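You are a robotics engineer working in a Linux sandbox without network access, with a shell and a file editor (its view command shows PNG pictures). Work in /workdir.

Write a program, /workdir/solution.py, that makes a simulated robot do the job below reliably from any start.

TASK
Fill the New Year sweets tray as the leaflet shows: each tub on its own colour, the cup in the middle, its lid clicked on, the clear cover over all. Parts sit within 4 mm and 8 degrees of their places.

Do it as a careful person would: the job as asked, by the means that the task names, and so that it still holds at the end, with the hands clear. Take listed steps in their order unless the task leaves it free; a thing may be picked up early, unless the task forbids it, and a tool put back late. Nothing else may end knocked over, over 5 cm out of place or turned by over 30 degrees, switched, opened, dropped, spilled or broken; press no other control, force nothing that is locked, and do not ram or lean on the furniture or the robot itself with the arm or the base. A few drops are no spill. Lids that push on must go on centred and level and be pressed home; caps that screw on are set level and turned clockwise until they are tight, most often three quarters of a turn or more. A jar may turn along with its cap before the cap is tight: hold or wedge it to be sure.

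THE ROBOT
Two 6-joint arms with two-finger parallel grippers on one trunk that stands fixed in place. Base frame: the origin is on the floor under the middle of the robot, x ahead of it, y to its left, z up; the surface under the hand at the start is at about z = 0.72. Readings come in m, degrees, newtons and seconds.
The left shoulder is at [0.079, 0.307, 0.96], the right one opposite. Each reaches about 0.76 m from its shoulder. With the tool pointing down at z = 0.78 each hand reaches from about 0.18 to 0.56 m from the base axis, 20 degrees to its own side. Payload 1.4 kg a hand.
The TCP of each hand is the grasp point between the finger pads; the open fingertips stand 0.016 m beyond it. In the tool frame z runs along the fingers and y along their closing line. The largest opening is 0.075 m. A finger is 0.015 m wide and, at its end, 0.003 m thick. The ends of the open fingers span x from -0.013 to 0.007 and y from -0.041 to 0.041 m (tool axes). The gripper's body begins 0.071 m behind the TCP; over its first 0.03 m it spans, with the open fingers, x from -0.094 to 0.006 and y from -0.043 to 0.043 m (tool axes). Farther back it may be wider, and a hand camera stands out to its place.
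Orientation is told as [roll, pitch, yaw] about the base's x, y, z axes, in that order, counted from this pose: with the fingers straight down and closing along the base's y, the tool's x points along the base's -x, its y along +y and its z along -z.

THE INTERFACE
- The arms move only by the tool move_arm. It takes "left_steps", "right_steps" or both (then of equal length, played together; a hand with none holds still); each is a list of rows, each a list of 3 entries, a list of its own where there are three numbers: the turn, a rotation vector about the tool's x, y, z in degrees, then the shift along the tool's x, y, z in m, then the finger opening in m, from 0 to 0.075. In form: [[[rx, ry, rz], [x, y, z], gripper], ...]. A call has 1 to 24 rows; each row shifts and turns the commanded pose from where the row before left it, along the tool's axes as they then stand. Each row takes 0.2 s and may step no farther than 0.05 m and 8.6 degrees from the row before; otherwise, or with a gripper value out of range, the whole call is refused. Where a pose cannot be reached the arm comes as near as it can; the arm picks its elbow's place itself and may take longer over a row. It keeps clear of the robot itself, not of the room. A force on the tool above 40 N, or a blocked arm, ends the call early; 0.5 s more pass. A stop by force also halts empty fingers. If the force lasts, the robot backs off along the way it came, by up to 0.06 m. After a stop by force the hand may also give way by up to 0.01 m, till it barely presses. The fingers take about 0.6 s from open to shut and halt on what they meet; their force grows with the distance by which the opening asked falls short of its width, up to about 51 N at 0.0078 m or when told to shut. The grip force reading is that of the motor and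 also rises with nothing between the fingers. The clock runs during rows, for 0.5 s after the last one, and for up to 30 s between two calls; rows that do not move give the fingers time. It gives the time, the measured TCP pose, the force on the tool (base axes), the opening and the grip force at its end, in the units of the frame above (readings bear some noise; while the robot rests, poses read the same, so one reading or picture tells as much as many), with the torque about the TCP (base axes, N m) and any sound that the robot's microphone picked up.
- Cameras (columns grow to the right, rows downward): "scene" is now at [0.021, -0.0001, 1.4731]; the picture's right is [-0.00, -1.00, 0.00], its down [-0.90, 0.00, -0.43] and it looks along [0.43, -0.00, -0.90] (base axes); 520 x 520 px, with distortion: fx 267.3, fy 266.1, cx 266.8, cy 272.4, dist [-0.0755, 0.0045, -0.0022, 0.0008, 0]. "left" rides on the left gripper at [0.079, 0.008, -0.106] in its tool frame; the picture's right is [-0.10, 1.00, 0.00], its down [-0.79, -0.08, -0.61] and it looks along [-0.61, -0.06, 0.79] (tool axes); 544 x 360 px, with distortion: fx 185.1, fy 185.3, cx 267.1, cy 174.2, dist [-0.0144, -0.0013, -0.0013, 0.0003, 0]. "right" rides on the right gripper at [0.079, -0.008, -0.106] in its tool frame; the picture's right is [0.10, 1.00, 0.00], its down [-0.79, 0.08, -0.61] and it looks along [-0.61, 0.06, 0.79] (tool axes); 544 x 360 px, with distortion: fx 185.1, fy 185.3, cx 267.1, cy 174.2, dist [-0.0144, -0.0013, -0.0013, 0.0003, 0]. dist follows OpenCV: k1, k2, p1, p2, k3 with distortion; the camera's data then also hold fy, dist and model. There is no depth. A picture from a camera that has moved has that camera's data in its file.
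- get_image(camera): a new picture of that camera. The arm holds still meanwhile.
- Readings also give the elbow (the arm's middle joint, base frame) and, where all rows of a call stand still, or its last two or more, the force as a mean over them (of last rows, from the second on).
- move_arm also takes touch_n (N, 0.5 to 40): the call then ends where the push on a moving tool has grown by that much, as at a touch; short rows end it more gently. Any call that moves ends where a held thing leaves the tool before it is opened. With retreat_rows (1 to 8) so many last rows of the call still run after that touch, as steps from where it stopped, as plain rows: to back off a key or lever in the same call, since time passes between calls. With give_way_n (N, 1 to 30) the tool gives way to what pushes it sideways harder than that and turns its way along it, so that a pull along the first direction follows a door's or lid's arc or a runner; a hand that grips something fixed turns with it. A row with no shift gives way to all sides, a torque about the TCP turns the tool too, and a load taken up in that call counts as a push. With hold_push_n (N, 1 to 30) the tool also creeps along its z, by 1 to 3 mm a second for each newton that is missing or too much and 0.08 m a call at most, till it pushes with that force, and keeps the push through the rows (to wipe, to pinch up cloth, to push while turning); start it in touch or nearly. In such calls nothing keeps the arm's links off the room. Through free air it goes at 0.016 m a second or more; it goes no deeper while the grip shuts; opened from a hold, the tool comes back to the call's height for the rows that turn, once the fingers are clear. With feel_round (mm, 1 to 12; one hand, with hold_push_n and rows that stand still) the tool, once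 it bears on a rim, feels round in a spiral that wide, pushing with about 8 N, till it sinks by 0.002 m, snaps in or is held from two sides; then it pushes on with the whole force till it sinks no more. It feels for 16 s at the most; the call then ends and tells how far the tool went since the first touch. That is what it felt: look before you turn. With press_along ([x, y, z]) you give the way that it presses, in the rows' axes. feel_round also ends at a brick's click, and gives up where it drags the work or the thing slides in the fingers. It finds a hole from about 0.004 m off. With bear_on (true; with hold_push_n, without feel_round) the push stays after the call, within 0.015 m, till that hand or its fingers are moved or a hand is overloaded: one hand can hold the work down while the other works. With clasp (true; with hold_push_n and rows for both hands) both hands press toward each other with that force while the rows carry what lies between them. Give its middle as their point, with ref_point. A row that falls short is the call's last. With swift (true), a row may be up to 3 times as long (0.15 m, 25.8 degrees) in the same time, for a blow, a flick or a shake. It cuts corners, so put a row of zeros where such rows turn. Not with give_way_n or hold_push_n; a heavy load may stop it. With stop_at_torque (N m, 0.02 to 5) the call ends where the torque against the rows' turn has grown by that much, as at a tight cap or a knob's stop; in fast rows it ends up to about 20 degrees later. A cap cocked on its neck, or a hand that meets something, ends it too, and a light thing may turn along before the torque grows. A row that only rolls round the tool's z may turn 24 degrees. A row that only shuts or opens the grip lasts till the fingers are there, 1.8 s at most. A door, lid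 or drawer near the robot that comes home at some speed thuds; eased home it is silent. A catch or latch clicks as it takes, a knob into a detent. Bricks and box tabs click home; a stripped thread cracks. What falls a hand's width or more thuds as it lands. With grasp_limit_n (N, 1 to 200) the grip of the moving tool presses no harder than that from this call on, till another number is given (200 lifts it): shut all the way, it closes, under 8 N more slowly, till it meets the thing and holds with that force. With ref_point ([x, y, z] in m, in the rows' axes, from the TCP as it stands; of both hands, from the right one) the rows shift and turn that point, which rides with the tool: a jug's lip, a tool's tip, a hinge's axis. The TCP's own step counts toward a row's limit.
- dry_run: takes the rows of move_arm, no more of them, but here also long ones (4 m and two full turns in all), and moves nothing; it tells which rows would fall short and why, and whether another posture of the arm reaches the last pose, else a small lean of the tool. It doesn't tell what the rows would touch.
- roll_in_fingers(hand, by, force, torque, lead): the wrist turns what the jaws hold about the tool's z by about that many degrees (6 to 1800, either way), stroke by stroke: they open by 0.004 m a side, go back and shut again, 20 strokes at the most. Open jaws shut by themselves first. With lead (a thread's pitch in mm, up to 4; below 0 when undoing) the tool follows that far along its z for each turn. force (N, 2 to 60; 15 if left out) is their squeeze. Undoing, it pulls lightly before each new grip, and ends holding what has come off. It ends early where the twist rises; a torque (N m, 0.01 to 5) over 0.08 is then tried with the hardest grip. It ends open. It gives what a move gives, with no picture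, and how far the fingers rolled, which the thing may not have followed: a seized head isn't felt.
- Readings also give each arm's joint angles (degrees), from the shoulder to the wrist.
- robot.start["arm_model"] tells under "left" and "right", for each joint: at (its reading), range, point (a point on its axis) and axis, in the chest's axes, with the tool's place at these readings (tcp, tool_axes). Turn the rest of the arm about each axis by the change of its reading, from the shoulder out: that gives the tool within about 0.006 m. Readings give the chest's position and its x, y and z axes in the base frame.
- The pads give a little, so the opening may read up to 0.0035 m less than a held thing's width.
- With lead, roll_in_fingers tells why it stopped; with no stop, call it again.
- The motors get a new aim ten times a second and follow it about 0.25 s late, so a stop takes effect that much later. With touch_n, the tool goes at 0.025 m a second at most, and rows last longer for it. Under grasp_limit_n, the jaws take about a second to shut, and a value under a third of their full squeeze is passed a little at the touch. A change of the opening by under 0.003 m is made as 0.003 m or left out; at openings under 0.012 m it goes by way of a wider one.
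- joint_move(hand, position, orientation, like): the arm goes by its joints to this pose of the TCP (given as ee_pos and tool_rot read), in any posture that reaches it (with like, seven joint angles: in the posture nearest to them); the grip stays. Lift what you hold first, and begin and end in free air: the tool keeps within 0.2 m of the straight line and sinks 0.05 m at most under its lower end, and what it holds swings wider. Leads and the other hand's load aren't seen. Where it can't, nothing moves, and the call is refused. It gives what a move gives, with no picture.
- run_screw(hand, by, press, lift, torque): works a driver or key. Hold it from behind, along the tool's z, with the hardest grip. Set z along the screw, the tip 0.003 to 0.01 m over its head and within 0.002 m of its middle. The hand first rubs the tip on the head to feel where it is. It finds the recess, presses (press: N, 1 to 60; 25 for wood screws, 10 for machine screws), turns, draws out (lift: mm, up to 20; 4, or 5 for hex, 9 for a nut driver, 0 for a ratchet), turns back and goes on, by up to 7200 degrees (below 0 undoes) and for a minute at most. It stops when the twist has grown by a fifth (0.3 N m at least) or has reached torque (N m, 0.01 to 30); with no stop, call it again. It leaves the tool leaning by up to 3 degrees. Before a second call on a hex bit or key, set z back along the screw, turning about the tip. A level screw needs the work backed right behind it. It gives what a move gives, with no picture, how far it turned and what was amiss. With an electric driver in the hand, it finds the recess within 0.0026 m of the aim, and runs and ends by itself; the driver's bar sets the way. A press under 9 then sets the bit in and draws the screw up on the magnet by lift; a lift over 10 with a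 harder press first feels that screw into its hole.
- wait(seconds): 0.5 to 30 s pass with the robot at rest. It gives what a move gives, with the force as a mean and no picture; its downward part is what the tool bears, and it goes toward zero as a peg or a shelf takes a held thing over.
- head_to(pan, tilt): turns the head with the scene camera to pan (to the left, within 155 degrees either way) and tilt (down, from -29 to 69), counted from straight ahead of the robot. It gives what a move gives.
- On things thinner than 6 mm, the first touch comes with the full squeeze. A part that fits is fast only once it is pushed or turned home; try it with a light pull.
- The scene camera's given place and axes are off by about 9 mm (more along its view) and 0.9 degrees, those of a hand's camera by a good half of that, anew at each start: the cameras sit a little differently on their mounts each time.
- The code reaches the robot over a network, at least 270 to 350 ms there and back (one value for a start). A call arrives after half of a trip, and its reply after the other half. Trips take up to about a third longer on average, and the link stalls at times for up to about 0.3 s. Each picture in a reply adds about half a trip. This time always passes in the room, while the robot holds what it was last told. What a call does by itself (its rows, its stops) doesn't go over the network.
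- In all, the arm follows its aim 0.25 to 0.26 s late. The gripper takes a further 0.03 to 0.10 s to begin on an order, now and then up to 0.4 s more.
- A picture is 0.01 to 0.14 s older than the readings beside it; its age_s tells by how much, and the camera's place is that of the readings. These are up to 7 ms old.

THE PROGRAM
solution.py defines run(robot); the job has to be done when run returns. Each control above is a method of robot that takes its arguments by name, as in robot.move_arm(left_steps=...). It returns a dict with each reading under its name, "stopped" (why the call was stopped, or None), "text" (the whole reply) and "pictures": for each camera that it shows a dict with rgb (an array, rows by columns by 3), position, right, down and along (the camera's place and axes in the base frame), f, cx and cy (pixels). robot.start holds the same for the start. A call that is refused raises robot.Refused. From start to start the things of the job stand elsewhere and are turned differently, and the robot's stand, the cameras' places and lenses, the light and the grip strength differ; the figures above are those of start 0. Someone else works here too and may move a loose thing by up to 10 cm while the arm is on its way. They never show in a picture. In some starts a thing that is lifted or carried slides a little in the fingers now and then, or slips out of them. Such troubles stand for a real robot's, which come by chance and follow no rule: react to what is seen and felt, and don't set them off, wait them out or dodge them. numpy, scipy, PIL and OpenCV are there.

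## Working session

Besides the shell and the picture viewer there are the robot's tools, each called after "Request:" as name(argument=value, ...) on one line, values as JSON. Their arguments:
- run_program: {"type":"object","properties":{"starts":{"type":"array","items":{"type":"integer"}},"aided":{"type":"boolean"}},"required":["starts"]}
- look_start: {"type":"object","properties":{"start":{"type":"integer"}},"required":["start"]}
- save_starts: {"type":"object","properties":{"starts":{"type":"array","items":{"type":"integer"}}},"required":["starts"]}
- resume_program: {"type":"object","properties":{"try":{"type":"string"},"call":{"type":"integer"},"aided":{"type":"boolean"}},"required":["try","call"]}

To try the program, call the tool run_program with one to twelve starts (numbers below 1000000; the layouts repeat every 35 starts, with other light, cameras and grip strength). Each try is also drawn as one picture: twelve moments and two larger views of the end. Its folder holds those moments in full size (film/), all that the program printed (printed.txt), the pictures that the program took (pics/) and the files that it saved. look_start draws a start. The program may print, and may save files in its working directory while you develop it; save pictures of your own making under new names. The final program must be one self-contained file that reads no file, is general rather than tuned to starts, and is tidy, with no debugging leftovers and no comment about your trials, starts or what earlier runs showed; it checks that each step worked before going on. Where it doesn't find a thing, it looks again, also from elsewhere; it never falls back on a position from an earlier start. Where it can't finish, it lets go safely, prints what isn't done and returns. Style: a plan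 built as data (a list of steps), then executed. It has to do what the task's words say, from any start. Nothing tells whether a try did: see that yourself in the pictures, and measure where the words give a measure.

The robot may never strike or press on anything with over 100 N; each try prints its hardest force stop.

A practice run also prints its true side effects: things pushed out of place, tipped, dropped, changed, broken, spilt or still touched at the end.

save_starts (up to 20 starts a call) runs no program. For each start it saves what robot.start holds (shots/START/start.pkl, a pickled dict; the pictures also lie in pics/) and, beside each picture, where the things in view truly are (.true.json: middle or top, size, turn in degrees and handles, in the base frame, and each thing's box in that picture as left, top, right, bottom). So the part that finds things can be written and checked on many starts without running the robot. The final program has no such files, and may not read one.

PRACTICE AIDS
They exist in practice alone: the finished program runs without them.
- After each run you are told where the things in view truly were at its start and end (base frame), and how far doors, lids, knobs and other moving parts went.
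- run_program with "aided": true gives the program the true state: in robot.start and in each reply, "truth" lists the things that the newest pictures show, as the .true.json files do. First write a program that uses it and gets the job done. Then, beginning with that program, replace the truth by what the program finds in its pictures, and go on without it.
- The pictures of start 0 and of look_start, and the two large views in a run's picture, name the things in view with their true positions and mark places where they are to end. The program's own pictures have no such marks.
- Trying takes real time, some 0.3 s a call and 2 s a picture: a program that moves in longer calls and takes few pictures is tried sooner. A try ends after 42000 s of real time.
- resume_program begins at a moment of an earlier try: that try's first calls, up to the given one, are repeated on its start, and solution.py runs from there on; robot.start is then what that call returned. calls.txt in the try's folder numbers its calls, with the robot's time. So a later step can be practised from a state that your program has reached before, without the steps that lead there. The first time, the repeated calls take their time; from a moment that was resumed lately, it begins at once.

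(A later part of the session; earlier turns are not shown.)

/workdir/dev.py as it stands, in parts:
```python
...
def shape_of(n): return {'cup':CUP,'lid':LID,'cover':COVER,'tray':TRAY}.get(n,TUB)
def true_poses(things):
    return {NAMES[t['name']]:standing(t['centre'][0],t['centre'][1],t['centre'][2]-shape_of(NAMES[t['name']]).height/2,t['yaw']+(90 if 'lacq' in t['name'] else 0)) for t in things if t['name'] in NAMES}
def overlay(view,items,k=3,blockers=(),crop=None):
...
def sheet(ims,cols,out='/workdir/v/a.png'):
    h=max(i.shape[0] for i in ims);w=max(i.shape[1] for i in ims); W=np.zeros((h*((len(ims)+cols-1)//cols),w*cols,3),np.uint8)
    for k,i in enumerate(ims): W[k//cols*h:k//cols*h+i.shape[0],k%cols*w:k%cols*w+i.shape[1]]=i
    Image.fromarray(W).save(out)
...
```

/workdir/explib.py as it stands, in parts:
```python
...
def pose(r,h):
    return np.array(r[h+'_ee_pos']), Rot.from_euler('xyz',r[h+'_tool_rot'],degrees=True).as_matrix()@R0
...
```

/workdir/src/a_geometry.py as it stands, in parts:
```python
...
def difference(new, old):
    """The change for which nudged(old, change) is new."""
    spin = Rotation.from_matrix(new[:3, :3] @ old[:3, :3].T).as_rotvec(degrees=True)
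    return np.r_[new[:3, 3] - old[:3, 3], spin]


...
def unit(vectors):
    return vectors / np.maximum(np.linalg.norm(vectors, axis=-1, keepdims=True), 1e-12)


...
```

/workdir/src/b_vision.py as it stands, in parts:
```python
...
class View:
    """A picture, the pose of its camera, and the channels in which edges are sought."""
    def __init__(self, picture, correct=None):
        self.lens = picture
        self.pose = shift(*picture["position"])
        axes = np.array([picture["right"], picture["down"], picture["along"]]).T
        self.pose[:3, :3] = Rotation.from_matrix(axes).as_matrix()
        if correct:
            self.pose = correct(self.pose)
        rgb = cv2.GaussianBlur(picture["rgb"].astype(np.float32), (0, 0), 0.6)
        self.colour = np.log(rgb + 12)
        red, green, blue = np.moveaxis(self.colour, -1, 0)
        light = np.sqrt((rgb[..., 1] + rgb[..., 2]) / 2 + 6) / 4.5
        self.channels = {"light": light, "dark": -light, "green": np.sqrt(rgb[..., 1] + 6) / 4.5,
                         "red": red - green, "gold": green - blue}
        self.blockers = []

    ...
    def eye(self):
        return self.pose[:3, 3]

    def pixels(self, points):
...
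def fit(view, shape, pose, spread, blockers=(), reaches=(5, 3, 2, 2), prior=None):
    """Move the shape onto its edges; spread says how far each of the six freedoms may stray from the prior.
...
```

```bash
cd /workdir && cat summ.py mont.py cal3.py cal4.py cal5.py && python summ.py | head -80 && cat shots/1/pics/000_scene.true.json | head -c 2500
```

```text
import json,pickle,glob,os
for s in range(35):
    if not os.path.exists(f'shots/{s}'): continue
    d=pickle.load(open(f'shots/{s}/start.pkl','rb'))
    T={}
    for c in ['scene','left','right']:
        for t in json.load(open(f'shots/{s}/pics/000_{c}.true.json'))['things']:
            T[t['name']+(str(t['centre']) if 'glass' in t['name'] else '')]=t
    print('==',s,d['left_ee_pos'],d['right_ee_pos'],d['head pan, tilt'],d['chest position'])
    o=[]
    for n,t in sorted(T.items()):
        if any(k in n for k in ['tub','tray cover','melon','gold cup lid','lacquer']):
            o.append(f"{n.replace('candied ','').split()[0]}({t['centre'][0]:.3f},{t['centre'][1]:.3f},{t['yaw']:.0f})")
    print('  ',' '.join(o))
    print('   other:',' '.join(f"{t['name']}({t['centre'][0]:.2f},{t['centre'][1]:.2f},h{t['foot_top_z'][1]})" for n,t in T.items() if not any(k in n for k in ['tub','tray cover','melon','gold cup lid','lacquer'])))
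import sys
from PIL import Image, ImageDraw
# mont.py out cols scale [crop=x0,y0,x1,y1] files...
out,cols,sc=sys.argv[1],int(sys.argv[2]),float(sys.argv[3]); fs=sys.argv[4:]
crop=None
if fs[0].startswith('crop='): crop=tuple(map(int,fs[0][5:].split(','))); fs=fs[1:]
ims=[]
for f in fs:
    m=Image.open(f).convert('RGB')
    if crop: m=m.crop(crop)
    m=m.resize((int(m.width*sc),int(m.height*sc)),Image.LANCZOS)
    ImageDraw.Draw(m).text((3,3),f.split('/')[-1],fill=(255,255,0)); ims.append(m)
w=max(m.width for m in ims);h=max(m.height for m in ims)
W=Image.new('RGB',(w*cols,h*((len(ims)+cols-1)//cols)))
for i,m in enumerate(ims): W.paste(m,((i%cols)*w,(i//cols)*h))
W.save(out)
from vis0 import *
from explib import pose
from kin import *
L=pickle.load(open('runs/005_start1/log.pkl','rb')); g,res=pickle.load(open('cal2.pkl','rb'))
for h in ('right','left'):
    I=[i for i in res if L[i]['cam']==h]
    Q=np.array([L[i]['reading'][h+'_joint angles'] for i in I])[:,[0,1,3,4,5,6]]
    e=[(fk(h,q)[0]-pose(L[i]['reading'],h)[0]) for q,i in zip(Q,I)]; print('fk',np.round(np.mean(e,0)*1e3,1),np.round(np.std(e,0)*1e3,1))
    M=[]
    for i in I:
        p,R=pose(L[i]['reading'],h); c=Cam(L[i]['pic']); M.append(np.r_[R.T@(c.p-p),Rot.from_matrix(R.T@c.R).as_euler('xyz',degrees=True)])
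    print('mount',np.round(np.mean(M,0),4),np.round(np.std(M,0),4))
    dirs=np.sign(np.diff(Q,axis=0,prepend=Q[:1]))
    def pred(x,k,mode):
        i=I[k]; c=Cam(L[i]['pic']); p,R,P,AX=fk(h,Q[k])
        com=[(P[1]+P[2])/2,(P[2]+P[3])/2,P[4],p-0.09*R[:,2]-0.04*R[:,0]];ms=[1.2,1.0,0.7,0.7];first=[1,2,4,5]
        tau=np.array([sum(m*np.cross(cm-P[j],[0,0,-9.8])@AX[j] for cm,m,f in zip(com,ms,first) if f>=j) for j in range(6)])
        dq=x[:6].copy()
        if mode>=1: dq+=x[13:19]*tau
        if mode>=2: dq+=x[19:25]*dirs[k]
        if mode>=3: dq+=x[25:31]*np.tanh(tau/0.1)
        p2,R2,_,_=fk(h,Q[k]+dq)
        Rc=R2@Rot.from_rotvec(np.radians(x[6:9])).as_matrix()@R.T@c.R; pc=p2+R2@(R.T@(c.p-p)+x[9:12]*1e-3)
        C=np.array([0.46,0.08,0.72]); Rt,pt=res[i][:2]; pt=C+(pt-C)*(1+x[12]*0.01)+[0,0,0.0023]
        C=C+[0,0,.01]
        return np.r_[(pc+Rc@Rt.T@(C-pt)-C)*1e3,np.degrees(Rot.from_matrix(Rc@Rt.T).as_rotvec())*3]
    for mode in range(4):
        pr=np.r_[[1/2]*6,[1/.6]*3,[1/4]*3,1,[1/.3]*6,[1/.3]*6,[1/.3]*6]*0.5
        r=least_squares(lambda x:np.concatenate([pred(x,k,mode) for k in range(len(I))]+[x*pr]),np.zeros(31))
        E=r.fun[:6*len(I)].reshape(-1,6); print(h,mode,'rms mm',np.round(E[:,:3].std(0),2),'deg',np.round(E[:,3:].std(0)/3,2)); print('   off',np.round(r.x[:6],2),'mount',np.round(r.x[6:12],2),'scale',round(r.x[12],2),'sag',np.round(r.x[13:19],2),'bl',np.round(r.x[19:25],2),'gs',np.round(r.x[25:],2))
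from vis0 import *
from explib import pose
from kin import *
L=pickle.load(open('runs/005_start1/log.pkl','rb'))
MT={'right':[-0.14,-1.01,0.08,7.3,-0.64,-5.6],'left':[0.43,-0.39,0.26,5.99,-5.34,-6.05]}
ims=[]
for h in ('right','left'):
    E=[e for e in L if e['tag']=='open' and e['cam']==h][:6]
    B=np.radians(np.arange(26,66,0.1)); G=np.arange(-0.9,0.9,0.002); W=[]
    for e in E:
        c=Cam(e['pic']); p,R=pose(e['reading'],h); x=np.array(MT[h])
        Rc=Rot.from_rotvec(np.radians(x[:3])).as_matrix()@R.T@c.R; pc=R.T@(c.p-p)+x[3:]*1e-3
        D=np.stack(np.broadcast_arrays(-np.sin(B)[:,None],G[None],np.cos(B)[:,None]),-1)
        uv=c.pxc(D@Rc).astype(np.float32); W.append(cv2.remap(c.rgb,uv[...,0],uv[...,1],cv2.INTER_CUBIC))
    ops=np.array([e['reading'][h+'_opening'] for e in E]); print(h,pc)
    ims.append(np.hstack([W[0],W[3]]))
    for b in (33.5,34.5,36,38,40,42,44,46,48,50,52,54,56,58,60):
        row=int(round((b-26)/0.1)); o=[]
        for sg in (-1,1):
            for kind in ('out','in'):
                g=[];oo=[]
                for w,op in zip(W,ops):
                    v=w[row].max(1).astype(float); thr=np.percentile(v[300:600],3)+22
                    rho=(pc[0]+0.002-(b-33)*0.0004)/np.sin(np.radians(b)); j0=int(((sg*(op/2+0.001+(b-33)*0.0003)-pc[1])/rho+0.9)/0.002)
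                    if v[j0]>thr: continue
                    d=sg if kind=='out' else -sg; j=j0
                    while 0<j<len(v)-12 and v[j]<thr and abs(j-j0)<130: j+=d
                    if abs(j-j0)>=130 or (kind=='in' and op<0.02): continue
                    s=np.arange(j-5,j+6); gr=(v[s+2*d]-v[s-2*d]); 
                    if gr.max()<20: continue
                    g.append(G[s[gr.argmax()]]);oo.append(op)
                if len(g)>=3:
                    a=np.polyfit(sg*np.array(oo)/2,g,1); rho=1/a[0]; rs=np.std(np.polyval(a,sg*np.array(oo)/2)-g)*rho*1e3
                    o.append(f"{sg:+d}{kind} x{(pc[0]-rho*np.sin(np.radians(b)))*1e3:6.1f} y{sg*(a[1]*rho+pc[1])*1e3:5.1f} z{(pc[2]+rho*np.cos(np.radians(b)))*1e3:6.1f} ({rs:.1f})")
                else: o.append(' '*35)
        print(b,' | '.join(o))
Image.fromarray(np.clip(np.vstack(ims)*1.6,0,255).astype(np.uint8)).save('v/a.png')
from vis0 import *
from kin import *
L=pickle.load(open('runs/005_start1/log.pkl','rb')); g,res=pickle.load(open('cal2.pkl','rb'))
T=truth(1); C=np.array([0.46,0.08,0.72]); cams={}
for i in res:
    c=Cam(L[i]['pic']); c.R=res[i][0]; c.p=C+(res[i][1]-C)*1.004+[0,0,0.0023]; cams[i]=c
def best(name,z,n,half):
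    X=np.array(T[name]['centre'][:2]+[z]); o=[]
    for i,c in cams.items():
        uv=c.px(X+half*np.array([[1,1,0],[1,-1,0],[-1,1,0],[-1,-1,0]])*0.8)
        if (uv>0).all() and (uv[:,0]<544).all() and (uv[:,1]<330).all() and not(130<uv[:,0].mean()<400 and uv[:,1].mean()>150):
            d=c.p-X; o.append((np.linalg.norm(d)**2/d[2],i))
    return X,[i for _,i in sorted(o)[:n]]
rows=[]
for name,z,half in (('pumpkin seed tub',0.754,0.06),('candied tamarind tub',0.754,0.06),('melon seed cup',0.766,0.06),('gold cup lid',0.731,0.06)):
    X,I=best(name,z,4,half); ims=[]
    for i in I:
        im=cams[i].top(X,half,z,0.0003)
        for k in range(-5,6):
            for j in range(-5,6): cv2.circle(im,(200+round(k*100/3),200+round(j*100/3)),1,(0,255,255) if k or j else (255,0,255),-1)
        ims.append(im)
    print(name,I,[np.round(cams[i].p-X,3).tolist() for i in I]); rows.append(np.hstack(ims))
Image.fromarray(np.vstack(rows)).save('v/a.png')
== 0 [0.2911, 0.4137, 0.9317] [0.3733, -0.2561, 0.9337] [-0.1, 64.4] [0.0, -0.0001, 0.96]
   ginger(0.565,-0.300,174) kumquat(0.384,-0.287,1) tamarind(0.533,-0.175,97) clear(0.460,0.220,-90) coconut(0.232,-0.161,-75) gold(0.545,0.098,180) lacquer(0.460,-0.020,-90) lotus(0.472,-0.325,170) melon(0.251,-0.068,2) pumpkin(0.417,-0.180,91)
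   other: blue phin cup(0.44,-0.43,h0.78) mailer leaflet(0.52,0.56,h0.985) small coffee glass(0.39,-0.51,h0.798) gold phin lid(0.55,-0.43,h0.754) small coffee glass(0.47,-0.52,h0.798) sweets tray leaflet(0.72,-0.30,h0.985)
== 1 [0.3089, 0.1247, 1.0042] [0.305, -0.1355, 1.0147] [10.1, 64.3] [-0.0001, 0.0, 0.96]
   ginger(0.565,-0.239,-179) kumquat(0.260,-0.193,121) tamarind(0.500,-0.082,14) clear(0.441,0.328,-91) coconut(0.251,-0.082,-57) gold(0.545,0.198,180) lacquer(0.460,0.080,-90) lotus(0.408,-0.212,-161) melon(0.306,0.078,34) pumpkin(0.398,-0.084,-119)
   other: blue phin cup(0.44,-0.33,h0.78) small coffee glass(0.39,-0.41,h0.798) gold phin lid(0.55,-0.33,h0.754) small coffee glass(0.47,-0.41,h0.798) lantern leaflet(0.69,0.22,h0.985)
== 2 [0.3531, 0.176, 0.9342] [0.276, -0.4431, 0.9909] [11.8, 65.2] [-0.0, 0.0, 0.96]
   ginger(0.590,-0.153,-173) kumquat(0.262,-0.025,-110) tamarind(0.578,-0.032,-6) clear(0.510,0.370,-90) coconut(0.407,-0.048,83) gold(0.595,0.248,180) lacquer(0.510,0.130,-90) lotus(0.481,-0.151,74) melon(0.339,0.140,44) pumpkin(0.500,-0.035,2)
   other: small coffee glass(0.44,-0.36,h0.798) coffee serving board(0.47,-0.57,h0.738) small coffee glass(0.53,-0.36,h0.798) blue phin cup(0.49,-0.28,h0.78) red phin cup(0.58,-0.47,h0.78) small coffee glass(0.61,-0.37,h0.798)
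== 3 [0.3335, 0.2099, 0.9623] [0.2735, -0.448, 0.9561] [9.5, 66.4] [-0.0, 0.0001, 0.9598]
   ginger(0.376,-0.069,3) kumquat(0.397,-0.212,9) tamarind(0.559,-0.085,10) clear(0.464,0.328,-91) coconut(0.286,-0.050,-157) gold(0.253,0.081,-53) lacquer(0.469,0.094,-93) lotus(0.508,-0.202,88) melon(0.254,0.174,79) pumpkin(0.481,-0.079,-3)
   other: small coffee glass(0.39,-0.41,h0.798) small coffee glass(0.47,-0.41,h0.798) blue phin cup(0.44,-0.33,h0.78) coffee serving board(0.41,-0.62,h0.738) red phin cup(0.54,-0.52,h0.78) small coffee glass(0.56,-0.42,h0.798)
== 4 [0.3503, 0.1815, 0.9662] [0.3165, -0.1033, 0.9682] [10.3, 64.8] [0.0001, 0.0, 0.9601]
   ginger(0.563,-0.166,-29) kumquat(0.317,-0.261,165) tamarind(0.514,-0.055,106) clear(0.406,0.365,-82) coconut(0.237,0.106,130) gold(0.545,0.248,180) lacquer(0.460,0.130,-90) lotus(0.470,-0.163,179) melon(0.382,-0.082,44) pumpkin(0.239,-0.022,52)
   other: blue phin cup(0.44,-0.28,h0.78) small coffee glass(0.39,-0.36,h0.798) gold phin lid(0.55,-0.28,h0.754) small coffee glass(0.47,-0.36,h0.798) lantern leaflet(0.69,0.27,h0.985) small coffee glass(0.56,-0.37,h0.798)
== 5 [0.2716, 0.0237, 0.9354] [0.316, -0.2372, 0.9848] [-9.3, 59.7] [0.0, -0.0001, 0.9599]
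   ginger(0.605,-0.376,178) kumquat(0.304,-0.301,125) tamarind(0.619,-0.236,8) clear(0.467,0.150,-93) coconut(0.422,-0.235,-157) gold(0.595,0.048,180) lacquer(0.510,-0.070,-90) lotus(0.500,-0.369,154) melon(0.315,-0.117,154) pumpkin(0.517,-0.245,-16)
   other: blue phin cup(0.49,-0.48,h0.78) small coffee glass(0.44,-0.56,h0.798) gold phin lid(0.59,-0.48,h0.754)
== 6 [0.3647, 0.152, 0.9347] [0.3358, -0.208, 0.9342] [5.8, 53.9] [0.0, -0.0001, 0.96]
   ginger(0.535,-0.319,-172) kumquat(0.443,-0.324,83) tamarind(0.569,-0.194,-7) clear(0.460,0.220,-90) coconut(0.253,0.112,59) gold(0.545,0.098,180) lacquer(0.460,-0.020,-90) lotus(0.463,-0.207,142) melon(0.292,-0.004,58) pumpkin(0.307,-0.189,114)
   other: blue phin cup(0.44,-0.43,h0.78) small coffee glass(0.39,-0.51,h0.798) lantern leaflet(0.69,0.12,h0.985) gold phin lid(0.55,-0.43,h0.754) small coffee glass(0.47,-0.52,h0.798) sweets tray leaflet(0.72,-0.30,h0.985)
== 7 [0.2619, 0.0752, 1.0049] [0.3314, -0.2135, 0.9935] [7.7, 64.3] [0.0, 0.0, 0.9598]
   ginger(0.221,-0.221,-161) kumquat(0.390,-0.251,4) tamarind(0.491,-0.129,176) clear(0.461,0.278,-91) coconut(0.282,-0.073,-17) gold(0.545,0.148,180) lacquer(0.460,0.030,-90) lotus(0.478,-0.273,-173) melon(0.316,0.054,-74) pumpkin(0.562,-0.247,168)
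   other: blue phin cup(0.44,-0.38,h0.78) small coffee glass(0.39,-0.46,h0.798) gold phin lid(0.55,-0.38,h0.754) small coffee glass(0.47,-0.47,h0.798) small coffee glass(0.56,-0.47,h0.798) sweets tray leaflet(0.72,-0.25,h0.985)
== 8 [0.3288, 0.0541, 0.9358] [0.2654, -0.5823, 0.9583] [-11.8, 54.7] [0.0001, -0.0001, 0.9599]
   ginger(0.582,-0.367,-178) kumquat(0.445,-0.373,35) tamarind(0.408,-0.134,4) clear(0.560,0.170,-90) coconut(0.512,-0.250,-173) gold(0.645,0.048,180) lacquer(0.560,-0.070,-90) lotus(0.595,-0.248,-179) melon(0.402,0.032,35) pumpkin(0.360,-0.259,16)
   other: small coffee glass(0.49,-0.56,h0.798) blue phin cup(0.54,-0.48,h0.78) small coffee glass(0.57,-0.56,h0.798) coffee serving board(0.52,-0.77,h0.738) red phin cup(0.64,-0.67,h0.78) small coffee glass(0.66,-0.57,h0.798)
== 9 [0.2723, 0.0263, 0.9741] [0.2474, -0.5939, 0.935] [-15.7, 60.1] [-0.0, 0.0, 0.9602]
   ginger(0.612,-0.373,-172) kumquat(0.334,-0.385,56) tamarind(0.619,-0.238,-9) clear(0.501,0.172,-90) coconut(0.485,-0.243,-6) gold(0.595,0.048,180) lacquer(0.510,-0.070,-90) lotus(0.453,-0.374,179) melon(0.365,0.026,-76) pumpkin(0.321,-0.162,-177)
   other: small coffee glass(0.44,-0.56,h0.798) blue phin cup(0.49,-0.48,h0.78) small coffee glass(0.53,-0.56,h0.798) coffee serving board(0.47,-0.77,h0.738) red phin cup(0.58,-0.67,h0.78) small coffee glass(0.61,-0.57,h0.798)
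== 10 [0.3708, 0.1311, 0.9337] [0.2612, -0.4639, 1.0162] [6.1, 59.0] [0.0001, -0.0, 0.96]
   ginger(0.619,-0.204,170) kumquat(0.300,-0.252,-141) tamarind(0.574,-0.093,17) clear(0.510,0.320,-90) coconut(0.464,-0.098,-170) gold(0.342,0.278,5) lacquer(0.503,0.097,-91) lotus(0.414,-0.224,175) melon(0.303,0.052,-138) pumpkin(0.273,-0.066,-110)
   other: small coffee glass(0.44,-0.41,h0.798) small coffee glass(0.53,-0.41,h0.798) blue phin cup(0.49,-0.33,h0.78) coffee serving board(0.47,-0.62,h0.738) lantern leaflet(0.74,0.22,h0.985) red phin cup(0.58,-0.52,h0.78)
== 11 [0.2612, 0.0719, 0.9964] [0.2835, -0.1767, 1.0205] [3.7, 64.1] [0.0001, -0.0001, 0.9599]
   ginger(0.562,-0.221,-94) kumquat(0.299,-0.212,22) tamarind(0.395,-0.266,-170) clear(0.460,0.270,-90) coconut(0.237,-0.026,-174) gold(0.545,0.148,180) lacquer(0.460,0.030,-90) lotus(0.473,-0.252,-177) melon(0.231,0.087,-148) pumpkin(0.559,-0.130,-6)
   other: blue phin cup(0.44,-0.38,h0.78) small coffee glass(0.39,-0.46,h0.798) gold phin lid(0.55,-0.38,h0.754) small coffee glass(0.47,-0.47,h0.798)
== 12 [0.385, 0.1973, 0.9332] [0.3144, -0.1106, 0.9764] [14.7, 65.5] [-0.0, 0.0, 0.9601]
   ginger(0.538,-0.155,151) kumquat(0.219,-0.167,-128) tamarind(0.534,-0.036,10) clear(0.447,0.381,-91) coconut(0.282,0.019,108) gold(0.545,0.248,180) lacquer(0.460,0.130,-90) lotus(0.426,-0.084,60) melon(0.311,0.227,-93) pumpkin(0.262,0.130,40)
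   other: blue phin cup(0.44,-0.28,h0.78) small coffee glass(0.39,-0.36,h0.798) lantern leaflet(0.69,0.27,h0.985) gold phin lid(0.55,-0.28,h0.754) small coffee glass(0.47,-0.36,h0.798) small coffee glass(0.56,-0.37,h0.798)
== 13 [0.2964, 0.4026, 0.9609] [0.3468, -0.3259, 0.9593] [-11.1, 54.4] [0.0001, 0.0002, 0.9601]
   ginger(0.661,-0.327,-164) kumquat(0.357,-0.166,-48) tamarind(0.358,-0.279,-82) clear(0.565,0.177,-88) coconut(0.488,-0.260,172) gold(0.383,0.057,-65) lacquer(0.560,-0.070,-90) lotus(0.500,-0.380,177) melon(0.395,-0.040,-117) pumpkin(0.573,-0.249,7)
   other: blue phin cup(0.54,-0.48,h0.78) small coffee glass(0.49,-0.56,h0.798) mailer leaflet(0.62,0.51,h0.985) small coffee glass(0.57,-0.56,h0.798) brass clamp frame(0.28,0.72,h0.735) frame rest(0.28,0.72,h0.73)
== 14 [0.3155, 0.1055, 0.9346] [0.2956, -0.1549, 1.0212] [-5.2, 64.0] [-0.0, -0.0001, 0.9601]
   ginger(0.427,-0.315,-76) kumquat(0.320,-0.326,-167) tamarind(0.524,-0.213,-153) clear(0.460,0.220,-90) coconut(0.245,-0.166,-72) gold(0.545,0.098,180) lacquer(0.460,-0.020,-90) lotus(0.280,-0.053,-151) melon(0.334,0.119,-86) pumpkin(0.406,-0.213,-52)
   other: lantern leaflet(0.69,0.12,h0.985) blue phin cup(0.44,-0.43,h0.78)
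== 15 [0.3481, 0.1882, 0.9333] [0.3577, -0.4791, 0.9321] [11.3, 60.5] [0.0002, -0.0, 0.96]
   ginger(0.247,0.009,-160) kumquat(0.291,-0.161,-23) tamarind(0.567,-0.063,2) clear(0.437,0.374,-89) coconut(0.389,-0.078,-173) gold(0.287,0.130,129) lacquer(0.460,0.130,-90) lotus(0.515,-0.169,-19) melon(0.273,0.248,-71) pumpkin(0.484,-0.045,0)
   other: small coffee glass(0.39,-0.36,h0.798) coffee serving board(0.41,-0.57,h0.738) small coffee glass(0.47,-0.36,h0.798) red phin cup(0.54,-0.47,h0.78) blue phin cup(0.44,-0.28,h0.78) small coffee glass(0.56,-0.37,h0.798)
== 16 [0.3014, 0.1429, 1.0052] [0.3535, -0.4908, 0.9336] [9.1, 65.8] [-0.0, -0.0, 0.9601]
   ginger(0.667,-0.155,-177) kumquat(0.417,-0.155,4) tamarind(0.661,-0.046,6) clear(0.560,0.370,-90) coconut(0.499,-0.079,177) gold(0.645,0.248,180) lacquer(0.564,0.118,-89) lotus(0.388,0.023,56) melon(0.401,0.252,69) pumpkin(0.586,-0.103,0)
   other: small coffee glass(0.49,-0.36,h0.798) coffee serving board(0.52,-0.57,h0.738) small coffee glass(0.57,-0.36,h0.798) blue phin cup(0.54,-0.28,h0.78) red phin cup(0.64,-0.47,h0.78) small coffee glass(0.66,-0.37,h0.798)
== 17 [0.3523, 0.1773, 0.9342] [0.317, -0.102, 0.9738] [15.8, 63.8] [-0.0001, 0.0001, 0.9601]
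   ginger(0.571,-0.167,-179) kumquat(0.312,-0.166,9) tamarind(0.512,-0.032,2) clear(0.470,0.374,-92) coconut(0.223,0.042,108) gold(0.545,0.248,180) lacquer(0.460,0.130,-90) lotus(0.477,-0.152,177) melon(0.309,0.149,-100) pumpkin(0.362,-0.045,28)
   other: blue phin cup(0.44,-0.28,h0.78) small coffee glass(0.39,-0.36,h0.798) gold phin lid(0.55,-0.28,h0.754) small coffee glass(0.47,-0.36,h0.798) lantern leaflet(0.69,0.27,h0.985) small coffee glass(0.56,-0.37,h0.798)
== 18 [0.31, 0.1266, 1.0078] [0.3606, -0.2216, 0.972] [3.7, 62.5] [-0.0, -0.0001, 0.96]
   ginger(0.600,-0.262,172) kumquat(0.437,-0.280,1) tamarind(0.403,-0.149,100) clear(0.496,0.273,-93) coconut(0.263,-0.182,-33) gold(0.310,0.013,-37) lacquer(0.515,0.045,-93) lotus(0.517,-0.254,-179) melon(0.264,0.135,-97) pumpkin(0.541,-0.149,62)
   other: blue phin cup(0.49,-0.38,h0.78) small coffee glass(0.44,-0.46,h0.798) small coffee glass(0.53,-0.47,h0.798) gold phin lid(0.59,-0.38,h0.754) small coffee glass(0.61,-0.47,h0.798) sweets tray leaflet(0.77,-0.25,h0.985)
== 19 [0.2973, 0.1514, 0.977] [0.3396, -0.5097, 0.9337] [12.5, 65.1] [-0.0001, 0.0001, 0.9599]
   ginger(0.562,-0.204,178) kumquat(0.331,-0.211,-147) tamarind(0.567,-0.092,-6) clear(0.460,0.320,-90) coconut(0.215,0.094,-163) gold(0.545,0.198,180) lacquer(0.460,0.080,-90) lotus(0.440,-0.222,-179) melon(0.304,0.134,92) pumpkin(0.468,-0.079,-84)
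   other: small coffee glass(0.39,-0.41,h0.798) small coffee glass(0.47,-0.41,h0.798) coffee serving board(0.41,-0.62,h0.738) red phin cup(0.54,-0.52,h0.78) blue phin cup(0.44,-0.33,h0.78) small coffee glass(0.56,-0.42,h0.798)
== 20 [0.3064, 0.1332, 0.9645] [0.3503, -0.1805, 0.9562] [11.9, 67.6] [0.0002, 0.0, 0.9601]
   ginger(0.610,-0.206,163) kumquat(0.347,-0.174,89) tamarind(0.608,-0.092,-2) clear(0.509,0.330,-92) coconut(0.327,-0.048,-143) gold(0.595,0.198,180) lacquer(0.520,0.073,-87) lotus(0.499,-0.224,143) melon(0.354,0.099,-111) pumpkin(0.519,-0.108,8)
   other: blue phin cup(0.49,-0.33,h0.78) small coffee glass(0.44,-0.41,h0.798) small coffee glass(0.53,-0.41,h0.798) gold phin lid(0.59,-0.33,h0.754) small coffee glass(0.61,-0.42,h0.798) sweets tray leaflet(0.77,-0.20,h0.985)
== 21 [0.2713, -0.0164, 0.9351] [0.2805, -0.2805, 0.9571] [-16.5, 62.3] [0.0001, 0.0001, 0.96]
   ginger(0.561,-0.374,178) kumquat(0.259,-0.302,84) tamarind(0.550,-0.253,3) clear(0.427,0.157,-90) coconut(0.325,-0.464,-32) gold(0.271,0.038,-179) lacquer(0.451,-0.072,-90) lotus(0.446,-0.375,167) melon(0.283,-0.087,-3) pumpkin(0.410,-0.232,61)
   other: blue phin cup(0.44,-0.48,h0.78) small coffee glass(0.39,-0.56,h0.798) gold phin lid(0.55,-0.48,h0.754) small coffee glass(0.47,-0.56,h0.798)
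== 22 [0.3066, 0.132, 0.9755] [0.2678, -0.4553, 1.0074] [8.7, 61.2] [-0.0, 0.0001, 0.9599]
   ginger(0.607,-0.214,-179) kumquat(0.316,0.059,105) tamarind(0.613,-0.107,11) clear(0.440,0.330,-91) coconut(0.341,-0.090,-85) gold(0.593,0.223,-176) lacquer(0.510,0.080,-90) lotus(0.502,-0.073,-75) melon(0.313,0.158,94) pumpkin(0.337,-0.246,-89)
   other: small coffee glass(0.44,-0.41,h0.798) small coffee glass(0.53,-0.41,h0.798) blue phin cup(0.49,-0.33,h0.78) coffee serving board(0.47,-0.62,h0.738) red phin cup(0.58,-0.52,h0.78) small coffee glass(0.61,-0.42,h0.798)
== 23 [0.2695, 0.0412, 0.9355] [0.3157, -0.2363, 1.0157] [-11.8, 61.2] [-0.0001, -0.0, 0.9601]
   ginger(0.619,-0.373,-180) kumquat(0.304,-0.365,-149) tamarind(0.558,-0.236,13) clear(0.510,0.170,-90) coconut(0.475,-0.238,179) gold(0.595,0.048,180) lacquer(0.510,-0.070,-90) lotus(0.451,-0.360,157) melon(0.275,-0.045,-160) pumpkin(0.314,-0.247,-135)
   other: blue phin cup(0.49,-0.48,h0.78) small coffee glass(0.44,-0.56,h0.798)
== 24 [0.3855, 0.2077, 0.9336] [0.3108, -0.1238, 1.0013] [16.4, 62.3] [0.0, 0.0, 0.9599]
   ginger(0.556,-0.225,162) kumquat(0.459,-0.091,-16) tamarind(0.556,-0.088,96) clear(0.451,0.322,-91) coconut(0.289,-0.054,80) gold(0.302,0.090,-157) lacquer(0.460,0.080,-90) lotus(0.456,-0.211,-147) melon(0.385,0.198,-90) pumpkin(0.232,-0.181,-171)
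   other: lantern leaflet(0.69,0.22,h0.985) blue phin cup(0.44,-0.33,h0.78) small coffee glass(0.39,-0.41,h0.798) gold phin lid(0.55,-0.33,h0.754) small coffee glass(0.47,-0.41,h0.798)
== 25 [0.2703, 0.0444, 0.9344] [0.2318, -0.494, 0.973] [1.5, 63.6] [0.0002, -0.0001, 0.9601]
   ginger(0.562,-0.329,166) kumquat(0.327,-0.244,-158) tamarind(0.560,-0.220,16) clear(0.321,0.210,-94) coconut(0.273,0.051,-73) gold(0.522,0.146,-164) lacquer(0.460,-0.020,-90) lotus(0.438,-0.317,165) melon(0.279,-0.132,47) pumpkin(0.442,-0.189,125)
   other: small coffee glass(0.39,-0.51,h0.798) blue phin cup(0.44,-0.43,h0.78) small coffee glass(0.47,-0.52,h0.798) coffee serving board(0.41,-0.72,h0.738) gold phin lid(0.55,-0.43,h0.754) small coffee glass(0.56,-0.52,h0.798)
== 26 [0.2929, 0.1609, 1.0142] [0.2676, -0.4567, 1.014] [7.1, 63.7] [0.0003, -0.0, 0.96]
   ginger(0.556,-0.211,178) kumquat(0.266,-0.096,23) tamarind(0.370,-0.202,-167) clear(0.460,0.320,-90) coconut(0.244,0.024,17) gold(0.545,0.198,180) lacquer(0.460,0.080,-90) lotus(0.479,-0.214,177) melon(0.288,0.142,16) pumpkin(0.489,-0.089,94)
{"time_s": 0.0, "things": [{"name": "lacquer sweets tray", "centre": [0.46, 0.08, 0.729], "size": [0.199, 0.199, 0.019], "yaw": -90.0, "tilt": 0, "foot_top_z": [0.72, 0.739], "box": [240, 219, 304, 274]}, {"name": "candied kumquat tub", "centre": [0.26, -0.193, 0.737], "size": [0.054, 0.083, 0.034], "yaw": 121.0, "tilt": 0, "foot_top_z": [0.72, 0.754], "box": [346, 306, 374, 336]}, {"name": "coconut ribbon tub", "centre": [0.251, -0.082, 0.737], "size": [0.054, 0.083, 0.034], "yaw": -57.0, "tilt": 0, "foot_top_z": [0.72, 0.754], "box": [307, 299, 333, 329]}, {"name": "pumpkin seed tub", "centre": [0.398, -0.084, 0.737], "size": [0.054, 0.083, 0.034], "yaw": -119.0, "tilt": 0, "foot_top_z": [0.72, 0.754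], "box": [313, 257, 338, 283]}, {"name": "candied ginger tub", "centre": [0.565, -0.239, 0.737], "size": [0.054, 0.083, 0.034], "yaw": -179.0, "tilt": 0, "foot_top_z": [0.72, 0.754], "box": [362, 227, 388, 239]}, {"name": "candied tamarind tub", "centre": [0.5, -0.082, 0.737], "size": [0.054, 0.083, 0.034], "yaw": 14.0, "tilt": 0, "foot_top_z": [0.72, 0.754], "box": [312, 229, 340, 250]}, {"name": "lotus seed tub", "centre": [0.408, -0.212, 0.737], "size": [0.054, 0.083, 0.034], "yaw": -161.0, "tilt": 0, "foot_top_z": [0.72, 0.754], "box": [354, 260, 384, 282]}, {"name": "melon seed cup", "centre": [0.306, 0.078, 0.743], "size": [0.056, 0.056, 0.046], "yaw": 34.0, "tilt": 0, "foot_top_z": [0.72, 0.766], "box": [254, 276, 274, 299]}, {"name": "clear tray cover", "centre": [0.441, 0.328, 0.759], "size": [0.194, 0.194, 0.078], "yaw": -91.0, "tilt": 0, "foot_top_z": [0.72, 0.798], "box": [157, 205, 224, 267]}, {"name": "gold cup lid", "centre": [0.545, 0.198, 0.725], "size": [0.057, 0.057, 0.011], "yaw": 180.0, "tilt": 0, "foot_top_z": [0.72, 0.731], "box": [231, 212, 249, 226]}, {"name": "blue phin cup", "centre": [0.44, -0.33, 0.75], "size": [0.082, 0.082, 0.06], "yaw": -90.0, "tilt": 0, "foot_top_z": [0.72, 0.78], "box": [392, 253, 423, 282]}, {"name": "small coffee glass", "centre": [0.387, -0.41, 0.759], "size": [0.058, 0.058, 0.078], "yaw": -90.0, "tilt": 0, "foot_top_z": [0.72, 0.798], "box": [424, 270, 456, 297]}, {"name": "gold phin lid", "centre": [0.545, -0.33, 0.737], "size": [0.064, 0.064, 0.034], "yaw": -90.0, "tilt": 0, "foot_top_z": [0.72, 0.754]}, {"name": "small coffee glass", "centre": [0.475, -0.415, 0.759], "size": [0.058, 0.058, 0.078], "yaw": -90.0, "tilt": 0, "foot_top_z": [0.72, 0.798], "box": [423, 244, 455, 271]}, {"name": "lantern leaException ignored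 on flushing sys.stdout:
BrokenPipeError: [Errno 32] Broken pipe
```

View /workdir/start0/pics/000_scene.png

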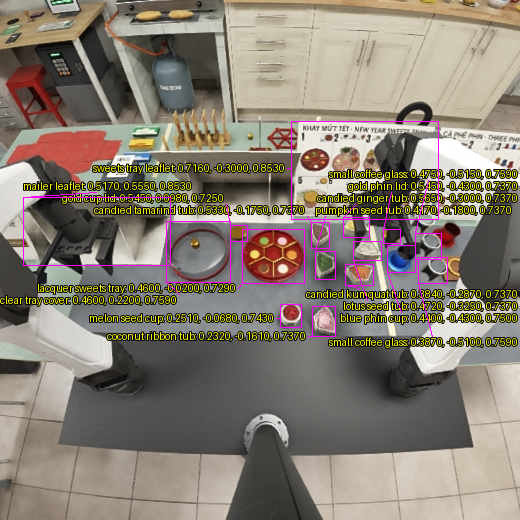

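View /workdir/v/a.png

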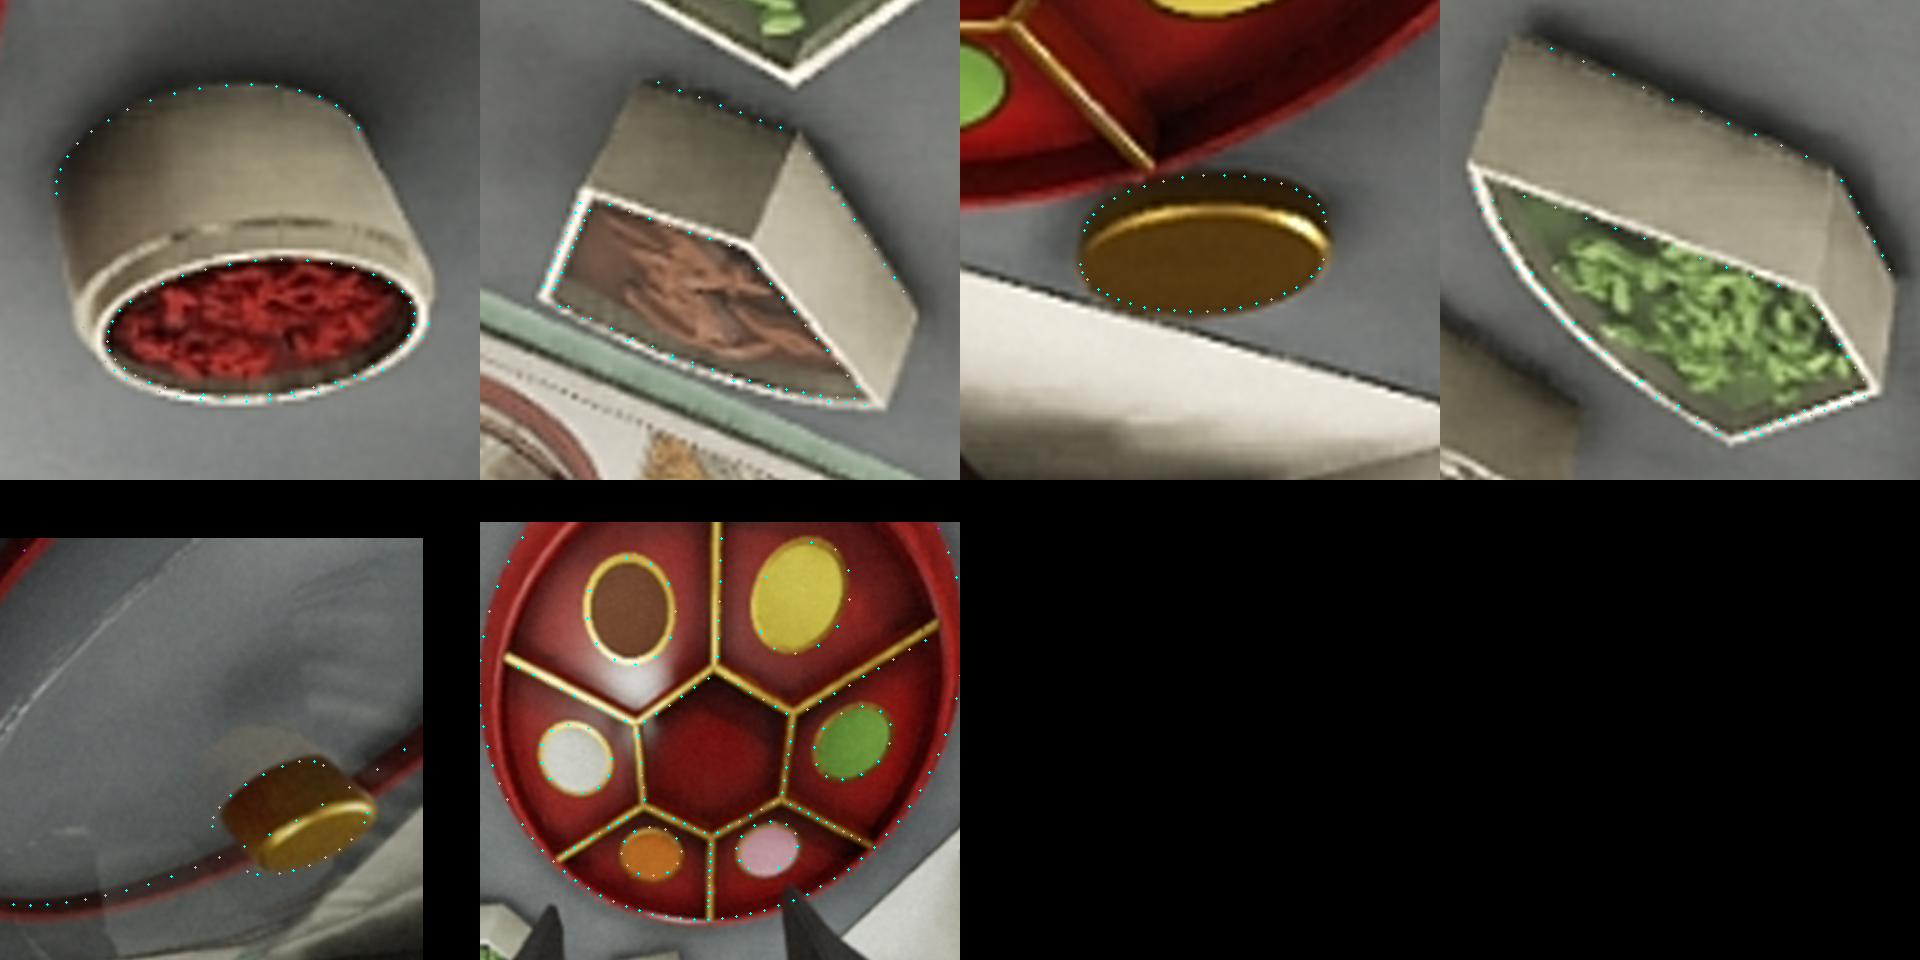

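```bash
cd /workdir && python - <<'E'
import re
s=open('src/b_vision.py').read()
old=s[s.index("        red, green, blue = np.moveaxis(self.colour"):s.index("        self.blockers = []")]
new='''        level = cv2.GaussianBlur(rgb.max(-1), (0, 0), 10) + 25
        red, green, blue = np.moveaxis(rgb, -1, 0) / level
        light = (green + blue) / 2
        self.channels = {"light": light, "dark": -light, "green": 1.5 * green,
                         "red": 1.5 * (red - green), "gold": 2 * (green - blue)}
'''
open('src/b_vision.py','w').write(s.replace(old,new))
E
cat > t2.py <<'E'
from dev import *
L=pickle.load(open('runs/005_start1/log.pkl','rb')); g,res=pickle.load(open('cal2.pkl','rb'))
C=np.array([0.46,0.08,0.72]); T=true_poses(L[0]['truth']); print(g)
def cam(i):
    v=View(L[i]['pic']); v.pose=np.eye(4); v.pose[:3,:3]=res[i][0]; v.pose[:3,3]=C+(res[i][1]-C)*1.004+[0,0,0.0042]; return v
D=[]
for i in res:
    v=cam(i); p,q=fit(v,TRAY,T['tray'],[.02]*3+[3]*3); D.append(np.r_[difference(p,T['tray'])*[1e3,1e3,1e3,1,1,1],q])
print(np.round(np.mean(D,0),2),np.round(np.std(D,0),2))
ims=[];R={n:[] for n in T}
for i in res:
    v=cam(i)
    for n,p in T.items():
        c=v.pixels(p[:3,3])
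        if n=='tray' or not(30<c[0]<514 and 30<c[1]<(135 if 120<c[0]<420 else 250)) or norm(v.eye-p[:3,3])>0.32: continue
        f,q=fit(v,shape_of(n),p,[.005,.005,.0003,.2,.2,3]); d=difference(f,p); u=unit((p[:3,3]-v.eye)[:2]); R[n].append(np.r_[d[[0,1,5]]*[1e3,1e3,1],d[:2]@u*1e3,q])
        if len(R[n])==2: ims.append(overlay(v,[(shape_of(n),p)],3 if n=='cover' else 5,crop=240))
for n,r in R.items():
    if r: print(n,len(r),np.round(np.mean(r,0),2),np.round(np.std(r,0),2))
ims.append(overlay(cam(45),[(TRAY,T['tray'])],2.4,crop=240))
sheet(ims,4)
E
python t2.py
```

```text
[0.03553785 0.01414587 0.060753   0.01597104 0.00279134 0.00213699 0.09059946 0.01665811]
[-0.16 -0.08  0.78  0.02  0.02  0.01  0.86] [0.26 0.26 0.28 0.16 0.19 0.05 0.05]
green 7 [ 0.2  -1.58  0.16  1.4   0.98] [0.3  0.49 0.1  0.62 0.03]
brown 13 [ 1.89 -2.4  -0.29  2.82  0.88] [0.41 0.31 0.22 0.58 0.03]
cup 14 [-0.95  0.42  0.08  1.    0.8 ] [0.51 0.7  1.59 0.82 0.08]
cover 2 [-0.51  2.15  0.01  1.38  0.26] [1.03 0.16 0.01 0.44 0.04]
lid 11 [2.22 2.16 0.39 3.05 0.73] [0.82 1.51 0.83 1.61 0.09]
```

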